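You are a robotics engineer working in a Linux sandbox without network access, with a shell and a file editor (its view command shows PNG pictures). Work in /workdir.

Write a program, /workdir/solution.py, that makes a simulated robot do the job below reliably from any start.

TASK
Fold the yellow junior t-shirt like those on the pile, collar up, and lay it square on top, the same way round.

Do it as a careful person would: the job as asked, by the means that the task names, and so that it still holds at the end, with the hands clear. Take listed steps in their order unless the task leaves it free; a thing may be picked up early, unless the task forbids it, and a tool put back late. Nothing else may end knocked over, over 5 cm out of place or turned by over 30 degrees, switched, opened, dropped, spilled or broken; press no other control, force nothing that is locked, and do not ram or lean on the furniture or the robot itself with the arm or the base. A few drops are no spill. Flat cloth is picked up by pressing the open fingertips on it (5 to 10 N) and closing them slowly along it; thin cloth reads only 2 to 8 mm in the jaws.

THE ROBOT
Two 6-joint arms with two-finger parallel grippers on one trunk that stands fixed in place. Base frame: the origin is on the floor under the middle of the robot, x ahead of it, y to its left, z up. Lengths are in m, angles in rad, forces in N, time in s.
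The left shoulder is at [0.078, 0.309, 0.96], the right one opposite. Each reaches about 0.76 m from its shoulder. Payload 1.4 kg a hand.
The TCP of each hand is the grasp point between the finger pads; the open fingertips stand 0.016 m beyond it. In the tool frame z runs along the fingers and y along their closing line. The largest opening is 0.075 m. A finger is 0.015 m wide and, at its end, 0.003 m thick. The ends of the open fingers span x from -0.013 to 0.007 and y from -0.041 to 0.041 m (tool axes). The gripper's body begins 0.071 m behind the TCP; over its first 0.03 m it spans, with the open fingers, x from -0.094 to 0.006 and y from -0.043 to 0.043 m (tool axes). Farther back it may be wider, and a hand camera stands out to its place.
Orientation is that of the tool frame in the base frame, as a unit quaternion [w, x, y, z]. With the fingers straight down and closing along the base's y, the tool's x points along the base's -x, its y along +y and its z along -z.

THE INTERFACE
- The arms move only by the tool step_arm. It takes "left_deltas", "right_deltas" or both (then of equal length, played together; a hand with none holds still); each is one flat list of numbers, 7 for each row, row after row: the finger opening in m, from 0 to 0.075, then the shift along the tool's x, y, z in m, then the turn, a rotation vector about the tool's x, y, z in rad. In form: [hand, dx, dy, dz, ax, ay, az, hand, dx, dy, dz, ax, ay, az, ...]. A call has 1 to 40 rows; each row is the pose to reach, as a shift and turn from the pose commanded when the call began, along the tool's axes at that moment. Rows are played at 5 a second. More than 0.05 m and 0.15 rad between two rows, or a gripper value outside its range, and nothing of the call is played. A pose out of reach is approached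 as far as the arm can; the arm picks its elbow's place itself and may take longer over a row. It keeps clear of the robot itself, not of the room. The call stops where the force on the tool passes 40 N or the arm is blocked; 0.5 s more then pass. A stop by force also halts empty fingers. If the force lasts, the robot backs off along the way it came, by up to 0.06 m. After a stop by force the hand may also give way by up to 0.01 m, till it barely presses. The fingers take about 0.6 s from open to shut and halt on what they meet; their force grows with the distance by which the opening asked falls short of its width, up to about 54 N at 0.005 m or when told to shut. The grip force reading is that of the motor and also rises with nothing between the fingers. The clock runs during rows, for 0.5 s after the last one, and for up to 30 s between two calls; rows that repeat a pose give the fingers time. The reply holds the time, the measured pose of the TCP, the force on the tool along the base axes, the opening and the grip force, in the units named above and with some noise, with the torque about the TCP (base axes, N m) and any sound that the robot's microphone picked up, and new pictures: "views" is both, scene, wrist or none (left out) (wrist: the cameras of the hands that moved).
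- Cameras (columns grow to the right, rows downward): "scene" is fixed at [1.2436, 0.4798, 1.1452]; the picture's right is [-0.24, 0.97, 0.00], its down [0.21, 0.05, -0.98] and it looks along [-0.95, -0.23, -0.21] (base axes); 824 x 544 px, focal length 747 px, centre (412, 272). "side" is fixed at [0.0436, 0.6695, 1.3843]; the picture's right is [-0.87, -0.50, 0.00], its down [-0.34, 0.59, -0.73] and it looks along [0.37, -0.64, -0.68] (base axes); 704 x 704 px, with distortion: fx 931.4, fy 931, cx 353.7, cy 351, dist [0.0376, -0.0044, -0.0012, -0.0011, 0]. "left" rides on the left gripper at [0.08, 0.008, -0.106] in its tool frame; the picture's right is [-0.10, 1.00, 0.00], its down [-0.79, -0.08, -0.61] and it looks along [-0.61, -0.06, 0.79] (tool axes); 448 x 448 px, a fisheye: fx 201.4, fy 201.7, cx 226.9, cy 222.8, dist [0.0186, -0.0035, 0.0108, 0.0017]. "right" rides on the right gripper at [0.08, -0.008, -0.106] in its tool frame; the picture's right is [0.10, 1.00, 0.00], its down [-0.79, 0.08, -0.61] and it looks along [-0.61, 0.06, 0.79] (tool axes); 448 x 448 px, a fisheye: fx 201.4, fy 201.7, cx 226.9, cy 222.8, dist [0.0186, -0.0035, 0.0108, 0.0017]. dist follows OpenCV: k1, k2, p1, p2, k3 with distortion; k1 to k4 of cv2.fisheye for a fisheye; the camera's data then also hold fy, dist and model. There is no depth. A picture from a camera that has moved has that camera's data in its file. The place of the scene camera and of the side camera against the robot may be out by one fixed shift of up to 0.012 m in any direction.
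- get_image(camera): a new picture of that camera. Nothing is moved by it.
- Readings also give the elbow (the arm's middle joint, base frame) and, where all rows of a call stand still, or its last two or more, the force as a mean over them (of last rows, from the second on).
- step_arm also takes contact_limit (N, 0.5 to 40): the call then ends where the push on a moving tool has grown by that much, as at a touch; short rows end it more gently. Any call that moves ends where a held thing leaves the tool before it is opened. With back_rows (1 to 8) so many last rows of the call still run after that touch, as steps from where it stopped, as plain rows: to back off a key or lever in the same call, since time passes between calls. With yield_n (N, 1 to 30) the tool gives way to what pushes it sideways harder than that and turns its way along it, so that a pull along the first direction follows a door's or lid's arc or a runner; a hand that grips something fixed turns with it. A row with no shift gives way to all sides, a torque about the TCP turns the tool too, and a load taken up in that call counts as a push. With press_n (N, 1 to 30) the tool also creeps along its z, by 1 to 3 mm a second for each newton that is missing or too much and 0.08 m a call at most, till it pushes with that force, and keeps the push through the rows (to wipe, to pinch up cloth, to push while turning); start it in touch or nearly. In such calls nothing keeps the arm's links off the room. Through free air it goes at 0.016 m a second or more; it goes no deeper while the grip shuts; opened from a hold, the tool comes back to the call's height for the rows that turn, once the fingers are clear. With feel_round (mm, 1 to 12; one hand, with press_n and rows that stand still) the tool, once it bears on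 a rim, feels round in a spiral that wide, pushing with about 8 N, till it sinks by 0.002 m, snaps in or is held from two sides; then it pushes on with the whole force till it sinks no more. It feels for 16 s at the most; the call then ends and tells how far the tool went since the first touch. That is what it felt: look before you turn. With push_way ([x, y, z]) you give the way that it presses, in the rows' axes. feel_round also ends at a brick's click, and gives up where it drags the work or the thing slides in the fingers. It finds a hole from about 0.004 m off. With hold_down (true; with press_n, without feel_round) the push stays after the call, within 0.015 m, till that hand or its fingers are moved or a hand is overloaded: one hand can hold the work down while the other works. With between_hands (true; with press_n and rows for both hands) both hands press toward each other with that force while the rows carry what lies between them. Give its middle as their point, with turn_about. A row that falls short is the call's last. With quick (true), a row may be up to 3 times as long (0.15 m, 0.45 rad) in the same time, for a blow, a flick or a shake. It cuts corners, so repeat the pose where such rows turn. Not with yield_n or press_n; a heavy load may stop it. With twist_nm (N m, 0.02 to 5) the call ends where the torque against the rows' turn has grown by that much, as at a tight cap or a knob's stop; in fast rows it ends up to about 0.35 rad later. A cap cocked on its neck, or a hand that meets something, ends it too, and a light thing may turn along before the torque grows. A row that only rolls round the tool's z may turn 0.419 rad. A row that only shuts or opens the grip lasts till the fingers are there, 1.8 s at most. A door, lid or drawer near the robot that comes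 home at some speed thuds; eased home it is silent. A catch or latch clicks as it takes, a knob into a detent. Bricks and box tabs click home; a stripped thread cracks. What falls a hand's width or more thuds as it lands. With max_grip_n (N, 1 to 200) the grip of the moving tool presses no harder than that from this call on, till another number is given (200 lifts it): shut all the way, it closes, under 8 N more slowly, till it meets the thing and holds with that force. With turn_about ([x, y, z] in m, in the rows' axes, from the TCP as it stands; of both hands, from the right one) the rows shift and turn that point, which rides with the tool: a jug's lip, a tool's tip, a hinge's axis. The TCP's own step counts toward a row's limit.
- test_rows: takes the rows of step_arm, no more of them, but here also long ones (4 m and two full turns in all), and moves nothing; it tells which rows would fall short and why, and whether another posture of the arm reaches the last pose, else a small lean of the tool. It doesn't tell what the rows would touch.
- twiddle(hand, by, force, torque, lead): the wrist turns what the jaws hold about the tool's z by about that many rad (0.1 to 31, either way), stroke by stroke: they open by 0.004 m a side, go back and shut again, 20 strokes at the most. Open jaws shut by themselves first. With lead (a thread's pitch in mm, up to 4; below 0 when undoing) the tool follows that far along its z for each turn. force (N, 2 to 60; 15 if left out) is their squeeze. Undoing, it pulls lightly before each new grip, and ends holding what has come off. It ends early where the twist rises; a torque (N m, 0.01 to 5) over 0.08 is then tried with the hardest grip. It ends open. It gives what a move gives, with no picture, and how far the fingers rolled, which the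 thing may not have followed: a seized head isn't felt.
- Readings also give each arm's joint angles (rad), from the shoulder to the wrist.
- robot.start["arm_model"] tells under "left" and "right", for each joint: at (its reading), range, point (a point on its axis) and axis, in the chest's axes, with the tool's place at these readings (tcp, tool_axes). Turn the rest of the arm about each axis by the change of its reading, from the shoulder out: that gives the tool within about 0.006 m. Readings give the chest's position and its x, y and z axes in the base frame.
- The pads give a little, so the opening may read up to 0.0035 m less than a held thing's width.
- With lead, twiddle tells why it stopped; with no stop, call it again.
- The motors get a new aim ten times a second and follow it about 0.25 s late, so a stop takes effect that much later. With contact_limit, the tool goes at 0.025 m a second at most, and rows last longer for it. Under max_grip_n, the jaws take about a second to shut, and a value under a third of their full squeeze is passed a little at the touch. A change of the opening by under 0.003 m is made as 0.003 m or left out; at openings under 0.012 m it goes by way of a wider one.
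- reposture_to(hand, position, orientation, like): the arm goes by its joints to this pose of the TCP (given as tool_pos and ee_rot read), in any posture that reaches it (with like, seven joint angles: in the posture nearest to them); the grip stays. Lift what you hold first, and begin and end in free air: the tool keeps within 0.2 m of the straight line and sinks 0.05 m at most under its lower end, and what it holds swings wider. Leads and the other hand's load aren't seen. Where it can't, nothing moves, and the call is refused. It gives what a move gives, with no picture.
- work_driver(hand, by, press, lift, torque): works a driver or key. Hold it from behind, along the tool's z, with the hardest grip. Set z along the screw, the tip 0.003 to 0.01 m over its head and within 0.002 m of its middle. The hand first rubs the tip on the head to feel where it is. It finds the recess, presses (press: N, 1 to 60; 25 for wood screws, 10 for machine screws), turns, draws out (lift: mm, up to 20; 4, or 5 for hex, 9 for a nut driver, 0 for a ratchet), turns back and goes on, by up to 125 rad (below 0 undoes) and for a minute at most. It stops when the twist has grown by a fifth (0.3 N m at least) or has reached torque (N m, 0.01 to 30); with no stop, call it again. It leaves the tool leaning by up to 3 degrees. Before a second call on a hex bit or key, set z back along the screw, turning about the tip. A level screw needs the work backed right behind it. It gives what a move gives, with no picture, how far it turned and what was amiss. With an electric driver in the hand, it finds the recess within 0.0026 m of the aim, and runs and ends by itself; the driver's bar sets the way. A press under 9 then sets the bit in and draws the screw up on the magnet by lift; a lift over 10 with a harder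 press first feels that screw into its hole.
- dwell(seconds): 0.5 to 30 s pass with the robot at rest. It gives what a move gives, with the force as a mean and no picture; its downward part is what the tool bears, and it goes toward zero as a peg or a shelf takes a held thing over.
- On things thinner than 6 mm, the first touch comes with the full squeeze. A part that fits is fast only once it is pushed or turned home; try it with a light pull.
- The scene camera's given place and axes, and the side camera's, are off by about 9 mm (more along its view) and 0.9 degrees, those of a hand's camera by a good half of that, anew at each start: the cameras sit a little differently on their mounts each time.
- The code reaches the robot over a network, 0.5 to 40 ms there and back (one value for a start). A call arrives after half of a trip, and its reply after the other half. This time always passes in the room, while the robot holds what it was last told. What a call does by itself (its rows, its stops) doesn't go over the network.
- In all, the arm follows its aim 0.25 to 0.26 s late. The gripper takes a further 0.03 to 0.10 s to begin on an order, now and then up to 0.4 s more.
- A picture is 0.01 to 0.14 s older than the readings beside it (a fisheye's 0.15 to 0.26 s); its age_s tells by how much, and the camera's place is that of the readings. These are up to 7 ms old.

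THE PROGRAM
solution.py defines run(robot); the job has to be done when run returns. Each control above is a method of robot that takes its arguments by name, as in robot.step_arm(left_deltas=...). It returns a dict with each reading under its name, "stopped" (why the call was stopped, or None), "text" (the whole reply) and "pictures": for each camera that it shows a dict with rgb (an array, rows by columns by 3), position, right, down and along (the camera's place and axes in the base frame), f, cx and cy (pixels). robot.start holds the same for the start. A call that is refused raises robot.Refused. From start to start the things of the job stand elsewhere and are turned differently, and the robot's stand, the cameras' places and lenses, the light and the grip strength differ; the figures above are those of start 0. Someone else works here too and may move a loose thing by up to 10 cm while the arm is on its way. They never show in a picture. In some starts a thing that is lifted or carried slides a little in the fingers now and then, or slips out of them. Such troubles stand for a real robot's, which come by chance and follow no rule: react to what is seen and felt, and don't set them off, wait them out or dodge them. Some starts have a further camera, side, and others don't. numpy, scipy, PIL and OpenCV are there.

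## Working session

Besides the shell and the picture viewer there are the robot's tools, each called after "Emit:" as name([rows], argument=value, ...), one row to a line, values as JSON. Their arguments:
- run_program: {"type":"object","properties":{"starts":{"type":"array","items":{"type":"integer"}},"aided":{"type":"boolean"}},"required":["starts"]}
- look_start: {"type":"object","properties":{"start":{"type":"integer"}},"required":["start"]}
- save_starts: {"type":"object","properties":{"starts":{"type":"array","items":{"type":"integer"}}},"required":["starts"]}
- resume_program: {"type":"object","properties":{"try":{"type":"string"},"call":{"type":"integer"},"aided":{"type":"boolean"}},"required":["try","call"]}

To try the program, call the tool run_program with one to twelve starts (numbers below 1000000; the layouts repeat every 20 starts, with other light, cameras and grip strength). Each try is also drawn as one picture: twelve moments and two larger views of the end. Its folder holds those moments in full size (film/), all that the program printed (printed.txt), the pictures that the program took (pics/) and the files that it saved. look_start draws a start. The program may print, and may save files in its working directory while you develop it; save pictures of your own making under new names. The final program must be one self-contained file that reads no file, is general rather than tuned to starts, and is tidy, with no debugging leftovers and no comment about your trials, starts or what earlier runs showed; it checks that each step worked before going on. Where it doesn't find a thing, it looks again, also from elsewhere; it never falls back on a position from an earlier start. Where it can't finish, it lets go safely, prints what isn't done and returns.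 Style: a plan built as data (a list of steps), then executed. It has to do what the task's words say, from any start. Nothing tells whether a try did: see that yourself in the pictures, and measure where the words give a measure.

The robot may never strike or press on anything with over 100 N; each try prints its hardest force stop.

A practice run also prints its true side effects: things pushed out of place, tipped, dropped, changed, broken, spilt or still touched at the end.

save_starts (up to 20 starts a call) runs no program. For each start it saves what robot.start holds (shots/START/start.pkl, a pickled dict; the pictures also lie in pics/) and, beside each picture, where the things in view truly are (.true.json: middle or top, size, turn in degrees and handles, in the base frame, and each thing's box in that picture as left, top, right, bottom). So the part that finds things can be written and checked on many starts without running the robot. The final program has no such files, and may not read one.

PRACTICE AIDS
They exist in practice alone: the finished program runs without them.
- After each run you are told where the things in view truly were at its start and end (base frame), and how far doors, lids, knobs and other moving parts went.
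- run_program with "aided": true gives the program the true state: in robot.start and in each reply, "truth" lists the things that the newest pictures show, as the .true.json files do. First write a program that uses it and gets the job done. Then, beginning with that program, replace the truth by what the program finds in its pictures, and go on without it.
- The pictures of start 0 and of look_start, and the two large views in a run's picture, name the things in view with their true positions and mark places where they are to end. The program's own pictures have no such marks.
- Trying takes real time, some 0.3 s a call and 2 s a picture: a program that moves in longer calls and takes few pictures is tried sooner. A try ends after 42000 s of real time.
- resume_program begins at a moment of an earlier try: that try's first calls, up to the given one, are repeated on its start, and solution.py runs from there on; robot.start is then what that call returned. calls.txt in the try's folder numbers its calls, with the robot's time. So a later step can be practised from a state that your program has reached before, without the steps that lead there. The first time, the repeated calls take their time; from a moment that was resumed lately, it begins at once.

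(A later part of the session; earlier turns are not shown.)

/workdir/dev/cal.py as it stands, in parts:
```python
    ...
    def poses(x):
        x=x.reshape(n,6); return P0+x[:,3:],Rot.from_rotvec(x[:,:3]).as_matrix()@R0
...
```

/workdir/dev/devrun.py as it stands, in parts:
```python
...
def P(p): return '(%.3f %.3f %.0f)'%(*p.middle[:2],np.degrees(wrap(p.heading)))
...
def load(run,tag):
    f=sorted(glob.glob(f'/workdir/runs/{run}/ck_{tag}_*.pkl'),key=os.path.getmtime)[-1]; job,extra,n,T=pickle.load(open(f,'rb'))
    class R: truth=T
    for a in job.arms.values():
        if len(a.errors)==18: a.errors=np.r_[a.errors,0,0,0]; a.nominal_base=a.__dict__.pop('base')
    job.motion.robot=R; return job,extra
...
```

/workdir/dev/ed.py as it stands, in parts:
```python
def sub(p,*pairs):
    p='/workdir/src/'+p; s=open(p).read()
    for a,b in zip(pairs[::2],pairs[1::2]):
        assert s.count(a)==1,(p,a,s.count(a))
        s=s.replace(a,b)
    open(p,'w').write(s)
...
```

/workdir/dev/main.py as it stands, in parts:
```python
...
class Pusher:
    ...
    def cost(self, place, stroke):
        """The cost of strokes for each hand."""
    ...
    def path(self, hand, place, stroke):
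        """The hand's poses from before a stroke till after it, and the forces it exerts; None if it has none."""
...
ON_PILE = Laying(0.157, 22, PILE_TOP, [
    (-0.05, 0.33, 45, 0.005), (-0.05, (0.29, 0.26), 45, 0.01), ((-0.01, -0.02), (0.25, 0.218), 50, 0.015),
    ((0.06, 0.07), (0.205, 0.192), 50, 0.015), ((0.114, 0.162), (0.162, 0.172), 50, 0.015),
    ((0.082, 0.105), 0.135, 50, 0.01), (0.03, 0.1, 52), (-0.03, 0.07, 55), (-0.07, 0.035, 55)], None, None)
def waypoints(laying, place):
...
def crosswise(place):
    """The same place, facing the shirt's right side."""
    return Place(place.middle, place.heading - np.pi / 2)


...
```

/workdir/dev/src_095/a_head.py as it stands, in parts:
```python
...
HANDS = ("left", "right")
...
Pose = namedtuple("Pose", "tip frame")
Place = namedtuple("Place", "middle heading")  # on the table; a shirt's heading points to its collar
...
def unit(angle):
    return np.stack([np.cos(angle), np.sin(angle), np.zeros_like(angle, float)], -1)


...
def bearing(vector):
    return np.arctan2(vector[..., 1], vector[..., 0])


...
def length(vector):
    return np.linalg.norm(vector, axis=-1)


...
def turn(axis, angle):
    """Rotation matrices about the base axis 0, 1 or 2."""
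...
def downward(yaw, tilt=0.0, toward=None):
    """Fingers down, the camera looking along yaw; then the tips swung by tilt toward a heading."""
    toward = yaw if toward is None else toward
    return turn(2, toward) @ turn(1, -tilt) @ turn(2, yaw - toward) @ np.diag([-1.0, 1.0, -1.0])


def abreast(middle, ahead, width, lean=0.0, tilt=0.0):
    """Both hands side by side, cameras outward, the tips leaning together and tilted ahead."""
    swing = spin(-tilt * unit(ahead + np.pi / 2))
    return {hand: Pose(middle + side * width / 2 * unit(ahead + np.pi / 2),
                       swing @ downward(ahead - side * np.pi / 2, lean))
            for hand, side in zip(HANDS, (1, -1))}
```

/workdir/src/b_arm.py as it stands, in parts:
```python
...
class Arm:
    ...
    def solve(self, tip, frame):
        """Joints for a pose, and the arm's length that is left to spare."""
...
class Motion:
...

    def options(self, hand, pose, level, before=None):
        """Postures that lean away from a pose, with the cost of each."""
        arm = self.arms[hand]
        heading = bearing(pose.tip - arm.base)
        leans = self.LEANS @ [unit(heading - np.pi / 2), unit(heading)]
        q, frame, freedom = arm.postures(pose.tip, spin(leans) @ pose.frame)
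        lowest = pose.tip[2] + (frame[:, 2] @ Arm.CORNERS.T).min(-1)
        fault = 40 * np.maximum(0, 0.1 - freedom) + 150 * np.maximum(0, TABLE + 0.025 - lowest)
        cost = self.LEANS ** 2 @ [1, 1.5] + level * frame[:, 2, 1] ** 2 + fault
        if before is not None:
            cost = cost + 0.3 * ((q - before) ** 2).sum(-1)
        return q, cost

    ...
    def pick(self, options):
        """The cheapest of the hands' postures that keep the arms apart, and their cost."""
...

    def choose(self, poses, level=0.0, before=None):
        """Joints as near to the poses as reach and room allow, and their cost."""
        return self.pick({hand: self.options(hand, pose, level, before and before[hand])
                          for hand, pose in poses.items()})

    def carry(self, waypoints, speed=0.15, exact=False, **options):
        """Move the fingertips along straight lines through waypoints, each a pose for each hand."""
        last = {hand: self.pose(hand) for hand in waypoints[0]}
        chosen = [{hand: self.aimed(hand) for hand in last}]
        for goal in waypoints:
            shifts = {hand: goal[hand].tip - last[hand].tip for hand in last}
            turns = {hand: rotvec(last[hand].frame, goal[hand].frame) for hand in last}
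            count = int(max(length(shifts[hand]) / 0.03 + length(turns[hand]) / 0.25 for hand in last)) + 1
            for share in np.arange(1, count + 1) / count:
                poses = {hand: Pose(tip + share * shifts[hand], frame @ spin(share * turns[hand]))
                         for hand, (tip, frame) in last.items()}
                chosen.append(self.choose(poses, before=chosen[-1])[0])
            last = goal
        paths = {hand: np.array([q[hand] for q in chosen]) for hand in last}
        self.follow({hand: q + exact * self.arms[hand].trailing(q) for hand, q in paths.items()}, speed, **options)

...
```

View /workdir/v/s.png

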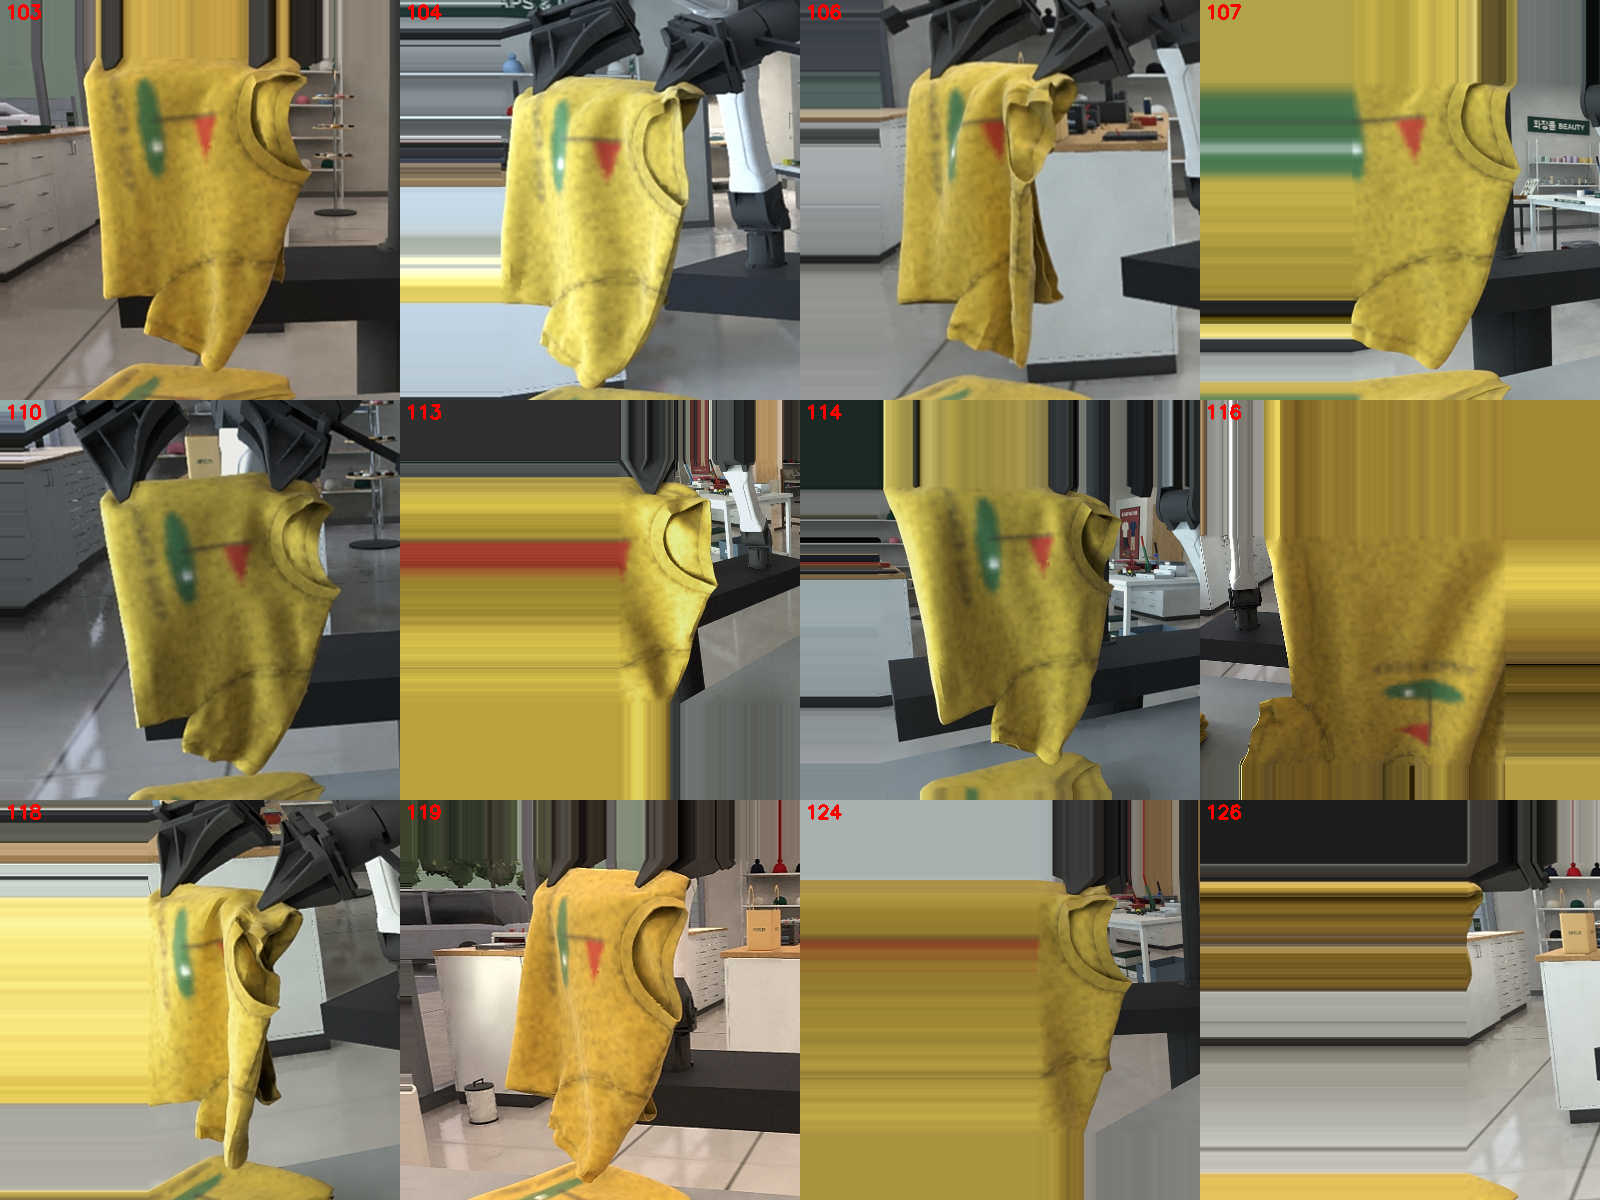

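```bash
cd /workdir/dev; cat ed.py; cat > /tmp/e1.py <<'E'
from ed import *
sub('a_head.py','''    return {hand: Pose(middle + side * width / 2 * unit(ahead + np.pi / 2),
                       swing @ downward(ahead - side * np.pi / 2, lean))
            for hand, side in zip(HANDS, (1, -1))}''','''    return {hand: Pose(middle + side * width / 2 * unit(ahead + np.pi / 2),
                       swing @ downward(ahead - side * np.pi / 2, lean))
            for hand, side, lean in zip(HANDS, (1, -1), np.broadcast_to(lean, 2))}''')
sub('b_arm.py','''    def options(self, hand, pose, level, before=None):
        """Postures that lean away from a pose, with the cost of each."""''','''    def options(self, hand, pose, level, before=None, line=np.zeros(3)):
        """Postures that lean away from a pose, with the cost of each; turning a line that the hand holds costs extra."""''')
sub('b_arm.py','''level * frame[:, 2, 1] ** 2 + fault
''','''level * frame[:, 2, 1] ** 2 + length(frame @ (line @ pose.frame) - line) ** 2 + fault
''')
sub('b_arm.py','''    def choose(self, poses, level=0.0, before=None):
        """Joints as near to the poses as reach and room allow, and their cost."""
        return self.pick({hand: self.options(hand, pose, level, before and before[hand])
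                          for hand, pose in poses.items()})''','''    def choose(self, poses, level=0.0, before=None, straight=False):
        """Joints as near to the poses as reach and room allow, and their cost; straight spares the line between the hands."""
        line = 3 * unit(bearing(poses["left"].tip - poses["right"].tip)) if straight else np.zeros(3)
        return self.pick({hand: self.options(hand, pose, level, before and before[hand], line)
                          for hand, pose in poses.items()})''')
sub('b_arm.py','self.choose(poses, before=chosen[-1])[0]','self.choose(poses, before=chosen[-1], straight=exact)[0]')
E
PYTHONPATH=. python3 /tmp/e1.py; python3 build.py; cat > t_lay.py <<'E'
from devrun import *
lean=eval(sys.argv[1]); straight=int(sys.argv[2])
for run in sys.argv[3:]:
    fs=sorted(glob.glob(f'/workdir/runs/{run}/ck_hang*.pkl'),key=os.path.getmtime); job,_,n,T=pickle.load(open(fs[-1],'rb')); m=job.motion
    mid=(m.pose('left').tip+m.pose('right').tip)/2; u=unit(job.pile.heading)
    goal=Place(job.pile.middle+((mid-job.pile.middle)@u)*u,job.pile.heading)
    print(run,'call',n,'pile',P(job.pile),'site',P(job.pile_site),'half',P(job.half_site))
    before=None; Rm=turn(2,job.pile.heading-np.pi/2)
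    for w in waypoints(ON_PILE._replace(lean=lean),crosswise(goal)):
        q,c=m.choose(w,before=before,straight=straight); before=q; s=''
        for h in HANDS:
            tip,fr=m.arms[h].pose(q[h]); z=fr[:,2]@Rm; l=fr@(u@w[h].frame)@Rm; sp=m.arms[h].solve(tip,fr)[1]
            s+='  %s tilt %3.0f lean %3.0f line fwd %3.0f up %3.0f spare %.3f'%(h[0],np.degrees(np.arctan2(z[0],-z[2])),np.degrees(np.arcsin(z[1])),*np.degrees(l[[0,2]]),sp)
        print('  %.2f'%c,s)
E
R="095_start104 095_start118 095_start113 095_start110"; python3 t_lay.py 22 0 $R; echo;  python3 t_lay.py "(32,22)" 1 $R
```

```text
def sub(p,*pairs):
    p='/workdir/src/'+p; s=open(p).read()
    for a,b in zip(pairs[::2],pairs[1::2]):
        assert s.count(a)==1,(p,a,s.count(a))
        s=s.replace(a,b)
    open(p,'w').write(s)
def between(p,a,b,new):
    p='/workdir/src/'+p; s=open(p).read(); assert s.count(a)==1,(a,s.count(a)); i=s.index(a); j=s.index(b,i+1) if b else len(s)
    open(p,'w').write(s[:i]+new+s[j:])
095_start104 call 163 pile (0.613 -0.178 90) site (0.610 -0.180 90) half (0.440 0.160 45)
  0.08   l tilt  61 lean -28 line fwd   1 up -10 spare 0.014  r tilt  45 lean  22 line fwd   0 up   0 spare 0.060
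  0.08   l tilt  57 lean -27 line fwd   1 up  -7 spare 0.023  r tilt  37 lean  21 line fwd  -0 up  -1 spare 0.075
  0.08   l tilt  58 lean -25 line fwd   0 up  -5 spare 0.021  r tilt  38 lean  21 line fwd  -0 up  -1 spare 0.083
  0.17   l tilt  67 lean -26 line fwd   1 up  -8 spare 0.014  r tilt  46 lean  22 line fwd  -0 up  -0 spare 0.055
  0.64   l tilt  85 lean -34 line fwd   5 up -28 spare 0.013  r tilt  58 lean  22 line fwd  -0 up   1 spare 0.024
  0.19   l tilt  71 lean -27 line fwd   2 up -10 spare 0.018  r tilt  46 lean  22 line fwd  -0 up  -0 spare 0.045
  0.15   l tilt  56 lean -23 line fwd   0 up  -2 spare 0.020  r tilt  36 lean  21 line fwd  -0 up  -1 spare 0.085
  0.26   l tilt  51 lean -21 line fwd   0 up   2 spare 0.050  r tilt  31 lean  21 line fwd  -0 up  -2 spare 0.129
  0.25   l tilt  51 lean -20 line fwd   0 up   3 spare 0.081  r tilt  31 lean  21 line fwd  -0 up  -2 spare 0.178
095_start118 call 96 pile (0.636 -0.178 85) site (0.610 -0.180 90) half (0.440 0.160 45)
  0.12   l tilt  66 lean -28 line fwd   2 up -11 spare 0.022  r tilt  45 lean  22 line fwd   0 up  -0 spare 0.057
  0.08   l tilt  57 lean -26 line fwd   1 up  -6 spare 0.015  r tilt  37 lean  21 line fwd  -0 up  -1 spare 0.069
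  0.13   l tilt  63 lean -25 line fwd   1 up  -6 spare 0.024  r tilt  38 lean  20 line fwd  -0 up  -2 spare 0.075
  0.29   l tilt  76 lean -27 line fwd   2 up -11 spare 0.017  r tilt  50 lean  22 line fwd  -0 up  -0 spare 0.063
  7.05   l tilt  95 lean -32 line fwd   8 up -29 spare -0.000  r tilt  62 lean  23 line fwd  -0 up   2 spare 0.026
  0.45   l tilt  85 lean -28 line fwd   4 up -14 spare 0.014  r tilt  50 lean  22 line fwd   0 up   0 spare 0.050
  0.18   l tilt  65 lean -25 line fwd   1 up  -6 spare 0.027  r tilt  40 lean  21 line fwd  -0 up  -2 spare 0.093
  0.21   l tilt  59 lean -23 line fwd   0 up  -2 spare 0.064  r tilt  34 lean  20 line fwd  -1 up  -3 spare 0.137
  0.20   l tilt  55 lean -22 line fwd   0 up  -0 spare 0.087  r tilt  40 lean  26 line fwd   1 up   5 spare 0.202
095_start113 call 129 pile (0.461 -0.272 69) site (0.460 -0.280 70) half (0.510 0.040 55)
  0.02   l tilt  53 lean -25 line fwd   0 up  -4 spare 0.015  r tilt  45 lean  22 line fwd   0 up  -0 spare 0.154
  0.04   l tilt  49 lean -23 line fwd   0 up  -2 spare 0.024  r tilt  37 lean  20 line fwd  -0 up  -2 spare 0.184
  0.07   l tilt  50 lean -22 line fwd   0 up  -0 spare 0.021  r tilt  42 lean  20 line fwd  -0 up  -2 spare 0.225
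  0.12   l tilt  58 lean -24 line fwd   0 up  -3 spare 0.016  r tilt  46 lean  21 line fwd  -0 up  -1 spare 0.203
  0.24   l tilt  71 lean -26 line fwd   1 up  -8 spare 0.014  r tilt  50 lean  22 line fwd   0 up  -0 spare 0.156
  0.07   l tilt  58 lean -24 line fwd   0 up  -3 spare 0.014  r tilt  46 lean  21 line fwd  -0 up  -1 spare 0.207
  0.13   l tilt  47 lean -25 line fwd  -0 up  -5 spare 0.026  r tilt  44 lean  21 line fwd  -0 up  -2 spare 0.281
  0.20   l tilt  41 lean -23 line fwd  -0 up  -1 spare 0.061  r tilt  47 lean  21 line fwd  -0 up  -2 spare 0.359
  0.20   l tilt  41 lean -22 line fwd  -0 up  -1 spare 0.099  r tilt  42 lean  25 line fwd   0 up   4 spare 0.393
095_start110 call 130 pile (0.398 -0.313 90) site (0.400 -0.320 90) half (0.510 0.010 55)
  0.12   l tilt  62 lean -33 line fwd   1 up -18 spare 0.021  r tilt  45 lean  22 line fwd  12 up  11 spare 0.117
  0.09   l tilt  54 lean -29 line fwd   1 up -11 spare 0.017  r tilt  38 lean  24 line fwd  12 up  10 spare 0.156
  0.09   l tilt  53 lean -24 line fwd   0 up  -3 spare 0.016  r tilt  39 lean  24 line fwd   8 up   8 spare 0.189
  0.10   l tilt  53 lean -24 line fwd   0 up  -3 spare 0.016  r tilt  43 lean  23 line fwd   1 up   2 spare 0.183
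  0.11   l tilt  57 lean -26 line fwd   0 up  -6 spare 0.024  r tilt  46 lean  22 line fwd   0 up   1 spare 0.146
  0.05   l tilt  53 lean -24 line fwd   0 up  -3 spare 0.027  r tilt  43 lean  23 line fwd   0 up   1 spare 0.191
  0.08   l tilt  52 lean -22 line fwd  -0 up  -0 spare 0.036  r tilt  45 lean  23 line fwd   5 up   6 spare 0.263
  0.07   l tilt  52 lean -20 line fwd   0 up   4 spare 0.049  r tilt  48 lean  23 line fwd  10 up  12 spare 0.323
  0.18   l tilt  40 lean -24 line fwd  -0 up  -3 spare 0.060  r tilt  48 lean  24 line fwd  17 up  17 spare 0.354

095_start104 call 163 pile (0.613 -0.178 90) site (0.610 -0.180 90) half (0.440 0.160 45)
  0.08   l tilt  60 lean -33 line fwd   0 up  -1 spare 0.023  r tilt  45 lean  22 line fwd   0 up   0 spare 0.060
  0.07   l tilt  49 lean -34 line fwd   0 up  -2 spare 0.013  r tilt  37 lean  21 line fwd  -0 up  -1 spare 0.075
  0.12   l tilt  54 lean -33 line fwd   0 up  -2 spare 0.027  r tilt  42 lean  21 line fwd  -0 up  -1 spare 0.101
  0.17   l tilt  64 lean -32 line fwd  -0 up   0 spare 0.019  r tilt  50 lean  22 line fwd   0 up   0 spare 0.072
  0.84   l tilt  82 lean -32 line fwd   0 up  -0 spare 0.013  r tilt  58 lean  22 line fwd  -0 up   1 spare 0.024
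  0.16   l tilt  64 lean -32 line fwd  -0 up   0 spare 0.014  r tilt  46 lean  22 line fwd  -0 up  -0 spare 0.045
  0.15   l tilt  52 lean -32 line fwd  -0 up  -0 spare 0.027  r tilt  40 lean  21 line fwd  -0 up  -1 spare 0.102
  0.24   l tilt  40 lean -31 line fwd   0 up   1 spare 0.045  r tilt  39 lean  21 line fwd  -0 up  -1 spare 0.164
  0.23   l tilt  40 lean -31 line fwd   0 up   2 spare 0.079  r tilt  43 lean  21 line fwd  -0 up  -1 spare 0.228
095_start118 call 96 pile (0.636 -0.178 85) site (0.610 -0.180 90) half (0.440 0.160 45)
  0.12   l tilt  64 lean -33 line fwd   0 up  -2 spare 0.026  r tilt  45 lean  22 line fwd   0 up  -0 spare 0.057
  0.11   l tilt  59 lean -32 line fwd  -0 up   0 spare 0.034  r tilt  37 lean  21 line fwd  -0 up  -1 spare 0.069
  0.14   l tilt  59 lean -34 line fwd   0 up  -4 spare 0.026  r tilt  42 lean  21 line fwd  -0 up  -1 spare 0.093
  0.30   l tilt  73 lean -33 line fwd   0 up  -2 spare 0.019  r tilt  50 lean  22 line fwd  -0 up  -0 spare 0.063
  7.43   l tilt  90 lean -32 line fwd   0 up  -1 spare 0.000  r tilt  62 lean  23 line fwd  -0 up   2 spare 0.026
  0.43   l tilt  77 lean -31 line fwd  -1 up   3 spare 0.012  r tilt  50 lean  22 line fwd   0 up   0 spare 0.050
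  0.18   l tilt  57 lean -33 line fwd   0 up  -2 spare 0.021  r tilt  40 lean  21 line fwd  -0 up  -2 spare 0.093
  0.24   l tilt  51 lean -31 line fwd   0 up   2 spare 0.058  r tilt  38 lean  20 line fwd  -0 up  -2 spare 0.154
  0.18   l tilt  51 lean -31 line fwd   0 up   2 spare 0.094  r tilt  43 lean  21 line fwd  -0 up  -2 spare 0.217
095_start113 call 129 pile (0.461 -0.272 69) site (0.460 -0.280 70) half (0.510 0.040 55)
  0.02   l tilt  49 lean -33 line fwd   0 up  -2 spare 0.015  r tilt  45 lean  22 line fwd   0 up  -0 spare 0.154
  0.04   l tilt  45 lean -32 line fwd   0 up  -0 spare 0.024  r tilt  41 lean  21 line fwd  -0 up  -1 spare 0.201
  0.08   l tilt  46 lean -31 line fwd   0 up   2 spare 0.020  r tilt  46 lean  21 line fwd  -0 up  -1 spare 0.243
  0.12   l tilt  54 lean -33 line fwd   0 up  -2 spare 0.014  r tilt  50 lean  22 line fwd   0 up  -0 spare 0.221
  0.29   l tilt  67 lean -31 line fwd  -0 up   1 spare 0.012  r tilt  54 lean  22 line fwd  -0 up   1 spare 0.173
  0.10   l tilt  59 lean -30 line fwd  -0 up   4 spare 0.023  r tilt  46 lean  21 line fwd  -0 up  -1 spare 0.207
  0.11   l tilt  48 lean -31 line fwd   0 up   2 spare 0.040  r tilt  44 lean  21 line fwd  -0 up  -2 spare 0.281
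  0.21   l tilt  41 lean -33 line fwd  -0 up  -1 spare 0.079  r tilt  47 lean  21 line fwd  -0 up  -2 spare 0.359
  0.20   l tilt  41 lean -32 line fwd  -0 up  -1 spare 0.117  r tilt  43 lean  20 line fwd  -0 up  -4 spare 0.392
095_start110 call 130 pile (0.398 -0.313 90) site (0.400 -0.320 90) half (0.510 0.010 55)
  0.48   l tilt  58 lean -34 line fwd   0 up  -4 spare 0.019  r tilt  78 lean  22 line fwd   1 up   4 spare 0.264
  0.43   l tilt  54 lean -32 line fwd  -0 up   0 spare 0.030  r tilt  70 lean  18 line fwd   6 up   4 spare 0.301
  0.18   l tilt  50 lean -32 line fwd   0 up   0 spare 0.037  r tilt  65 lean  20 line fwd   3 up   3 spare 0.309
  0.14   l tilt  50 lean -32 line fwd   0 up   0 spare 0.035  r tilt  54 lean  22 line fwd   0 up  -0 spare 0.236
  0.10   l tilt  50 lean -32 line fwd   0 up  -0 spare 0.026  r tilt  54 lean  22 line fwd   0 up  -1 spare 0.180
  0.04   l tilt  50 lean -32 line fwd   0 up   0 spare 0.046  r tilt  50 lean  22 line fwd   0 up  -0 spare 0.225
  0.19   l tilt  52 lean -32 line fwd   0 up  -0 spare 0.071  r tilt  44 lean  17 line fwd   6 up  -1 spare 0.278
  0.44   l tilt  55 lean -32 line fwd  -0 up   0 spare 0.100  r tilt  51 lean  17 line fwd  10 up   4 spare 0.357
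  0.85   l tilt  43 lean -29 line fwd   0 up   4 spare 0.087  r tilt  39 lean  13 line fwd  14 up   0 spare 0.365
```

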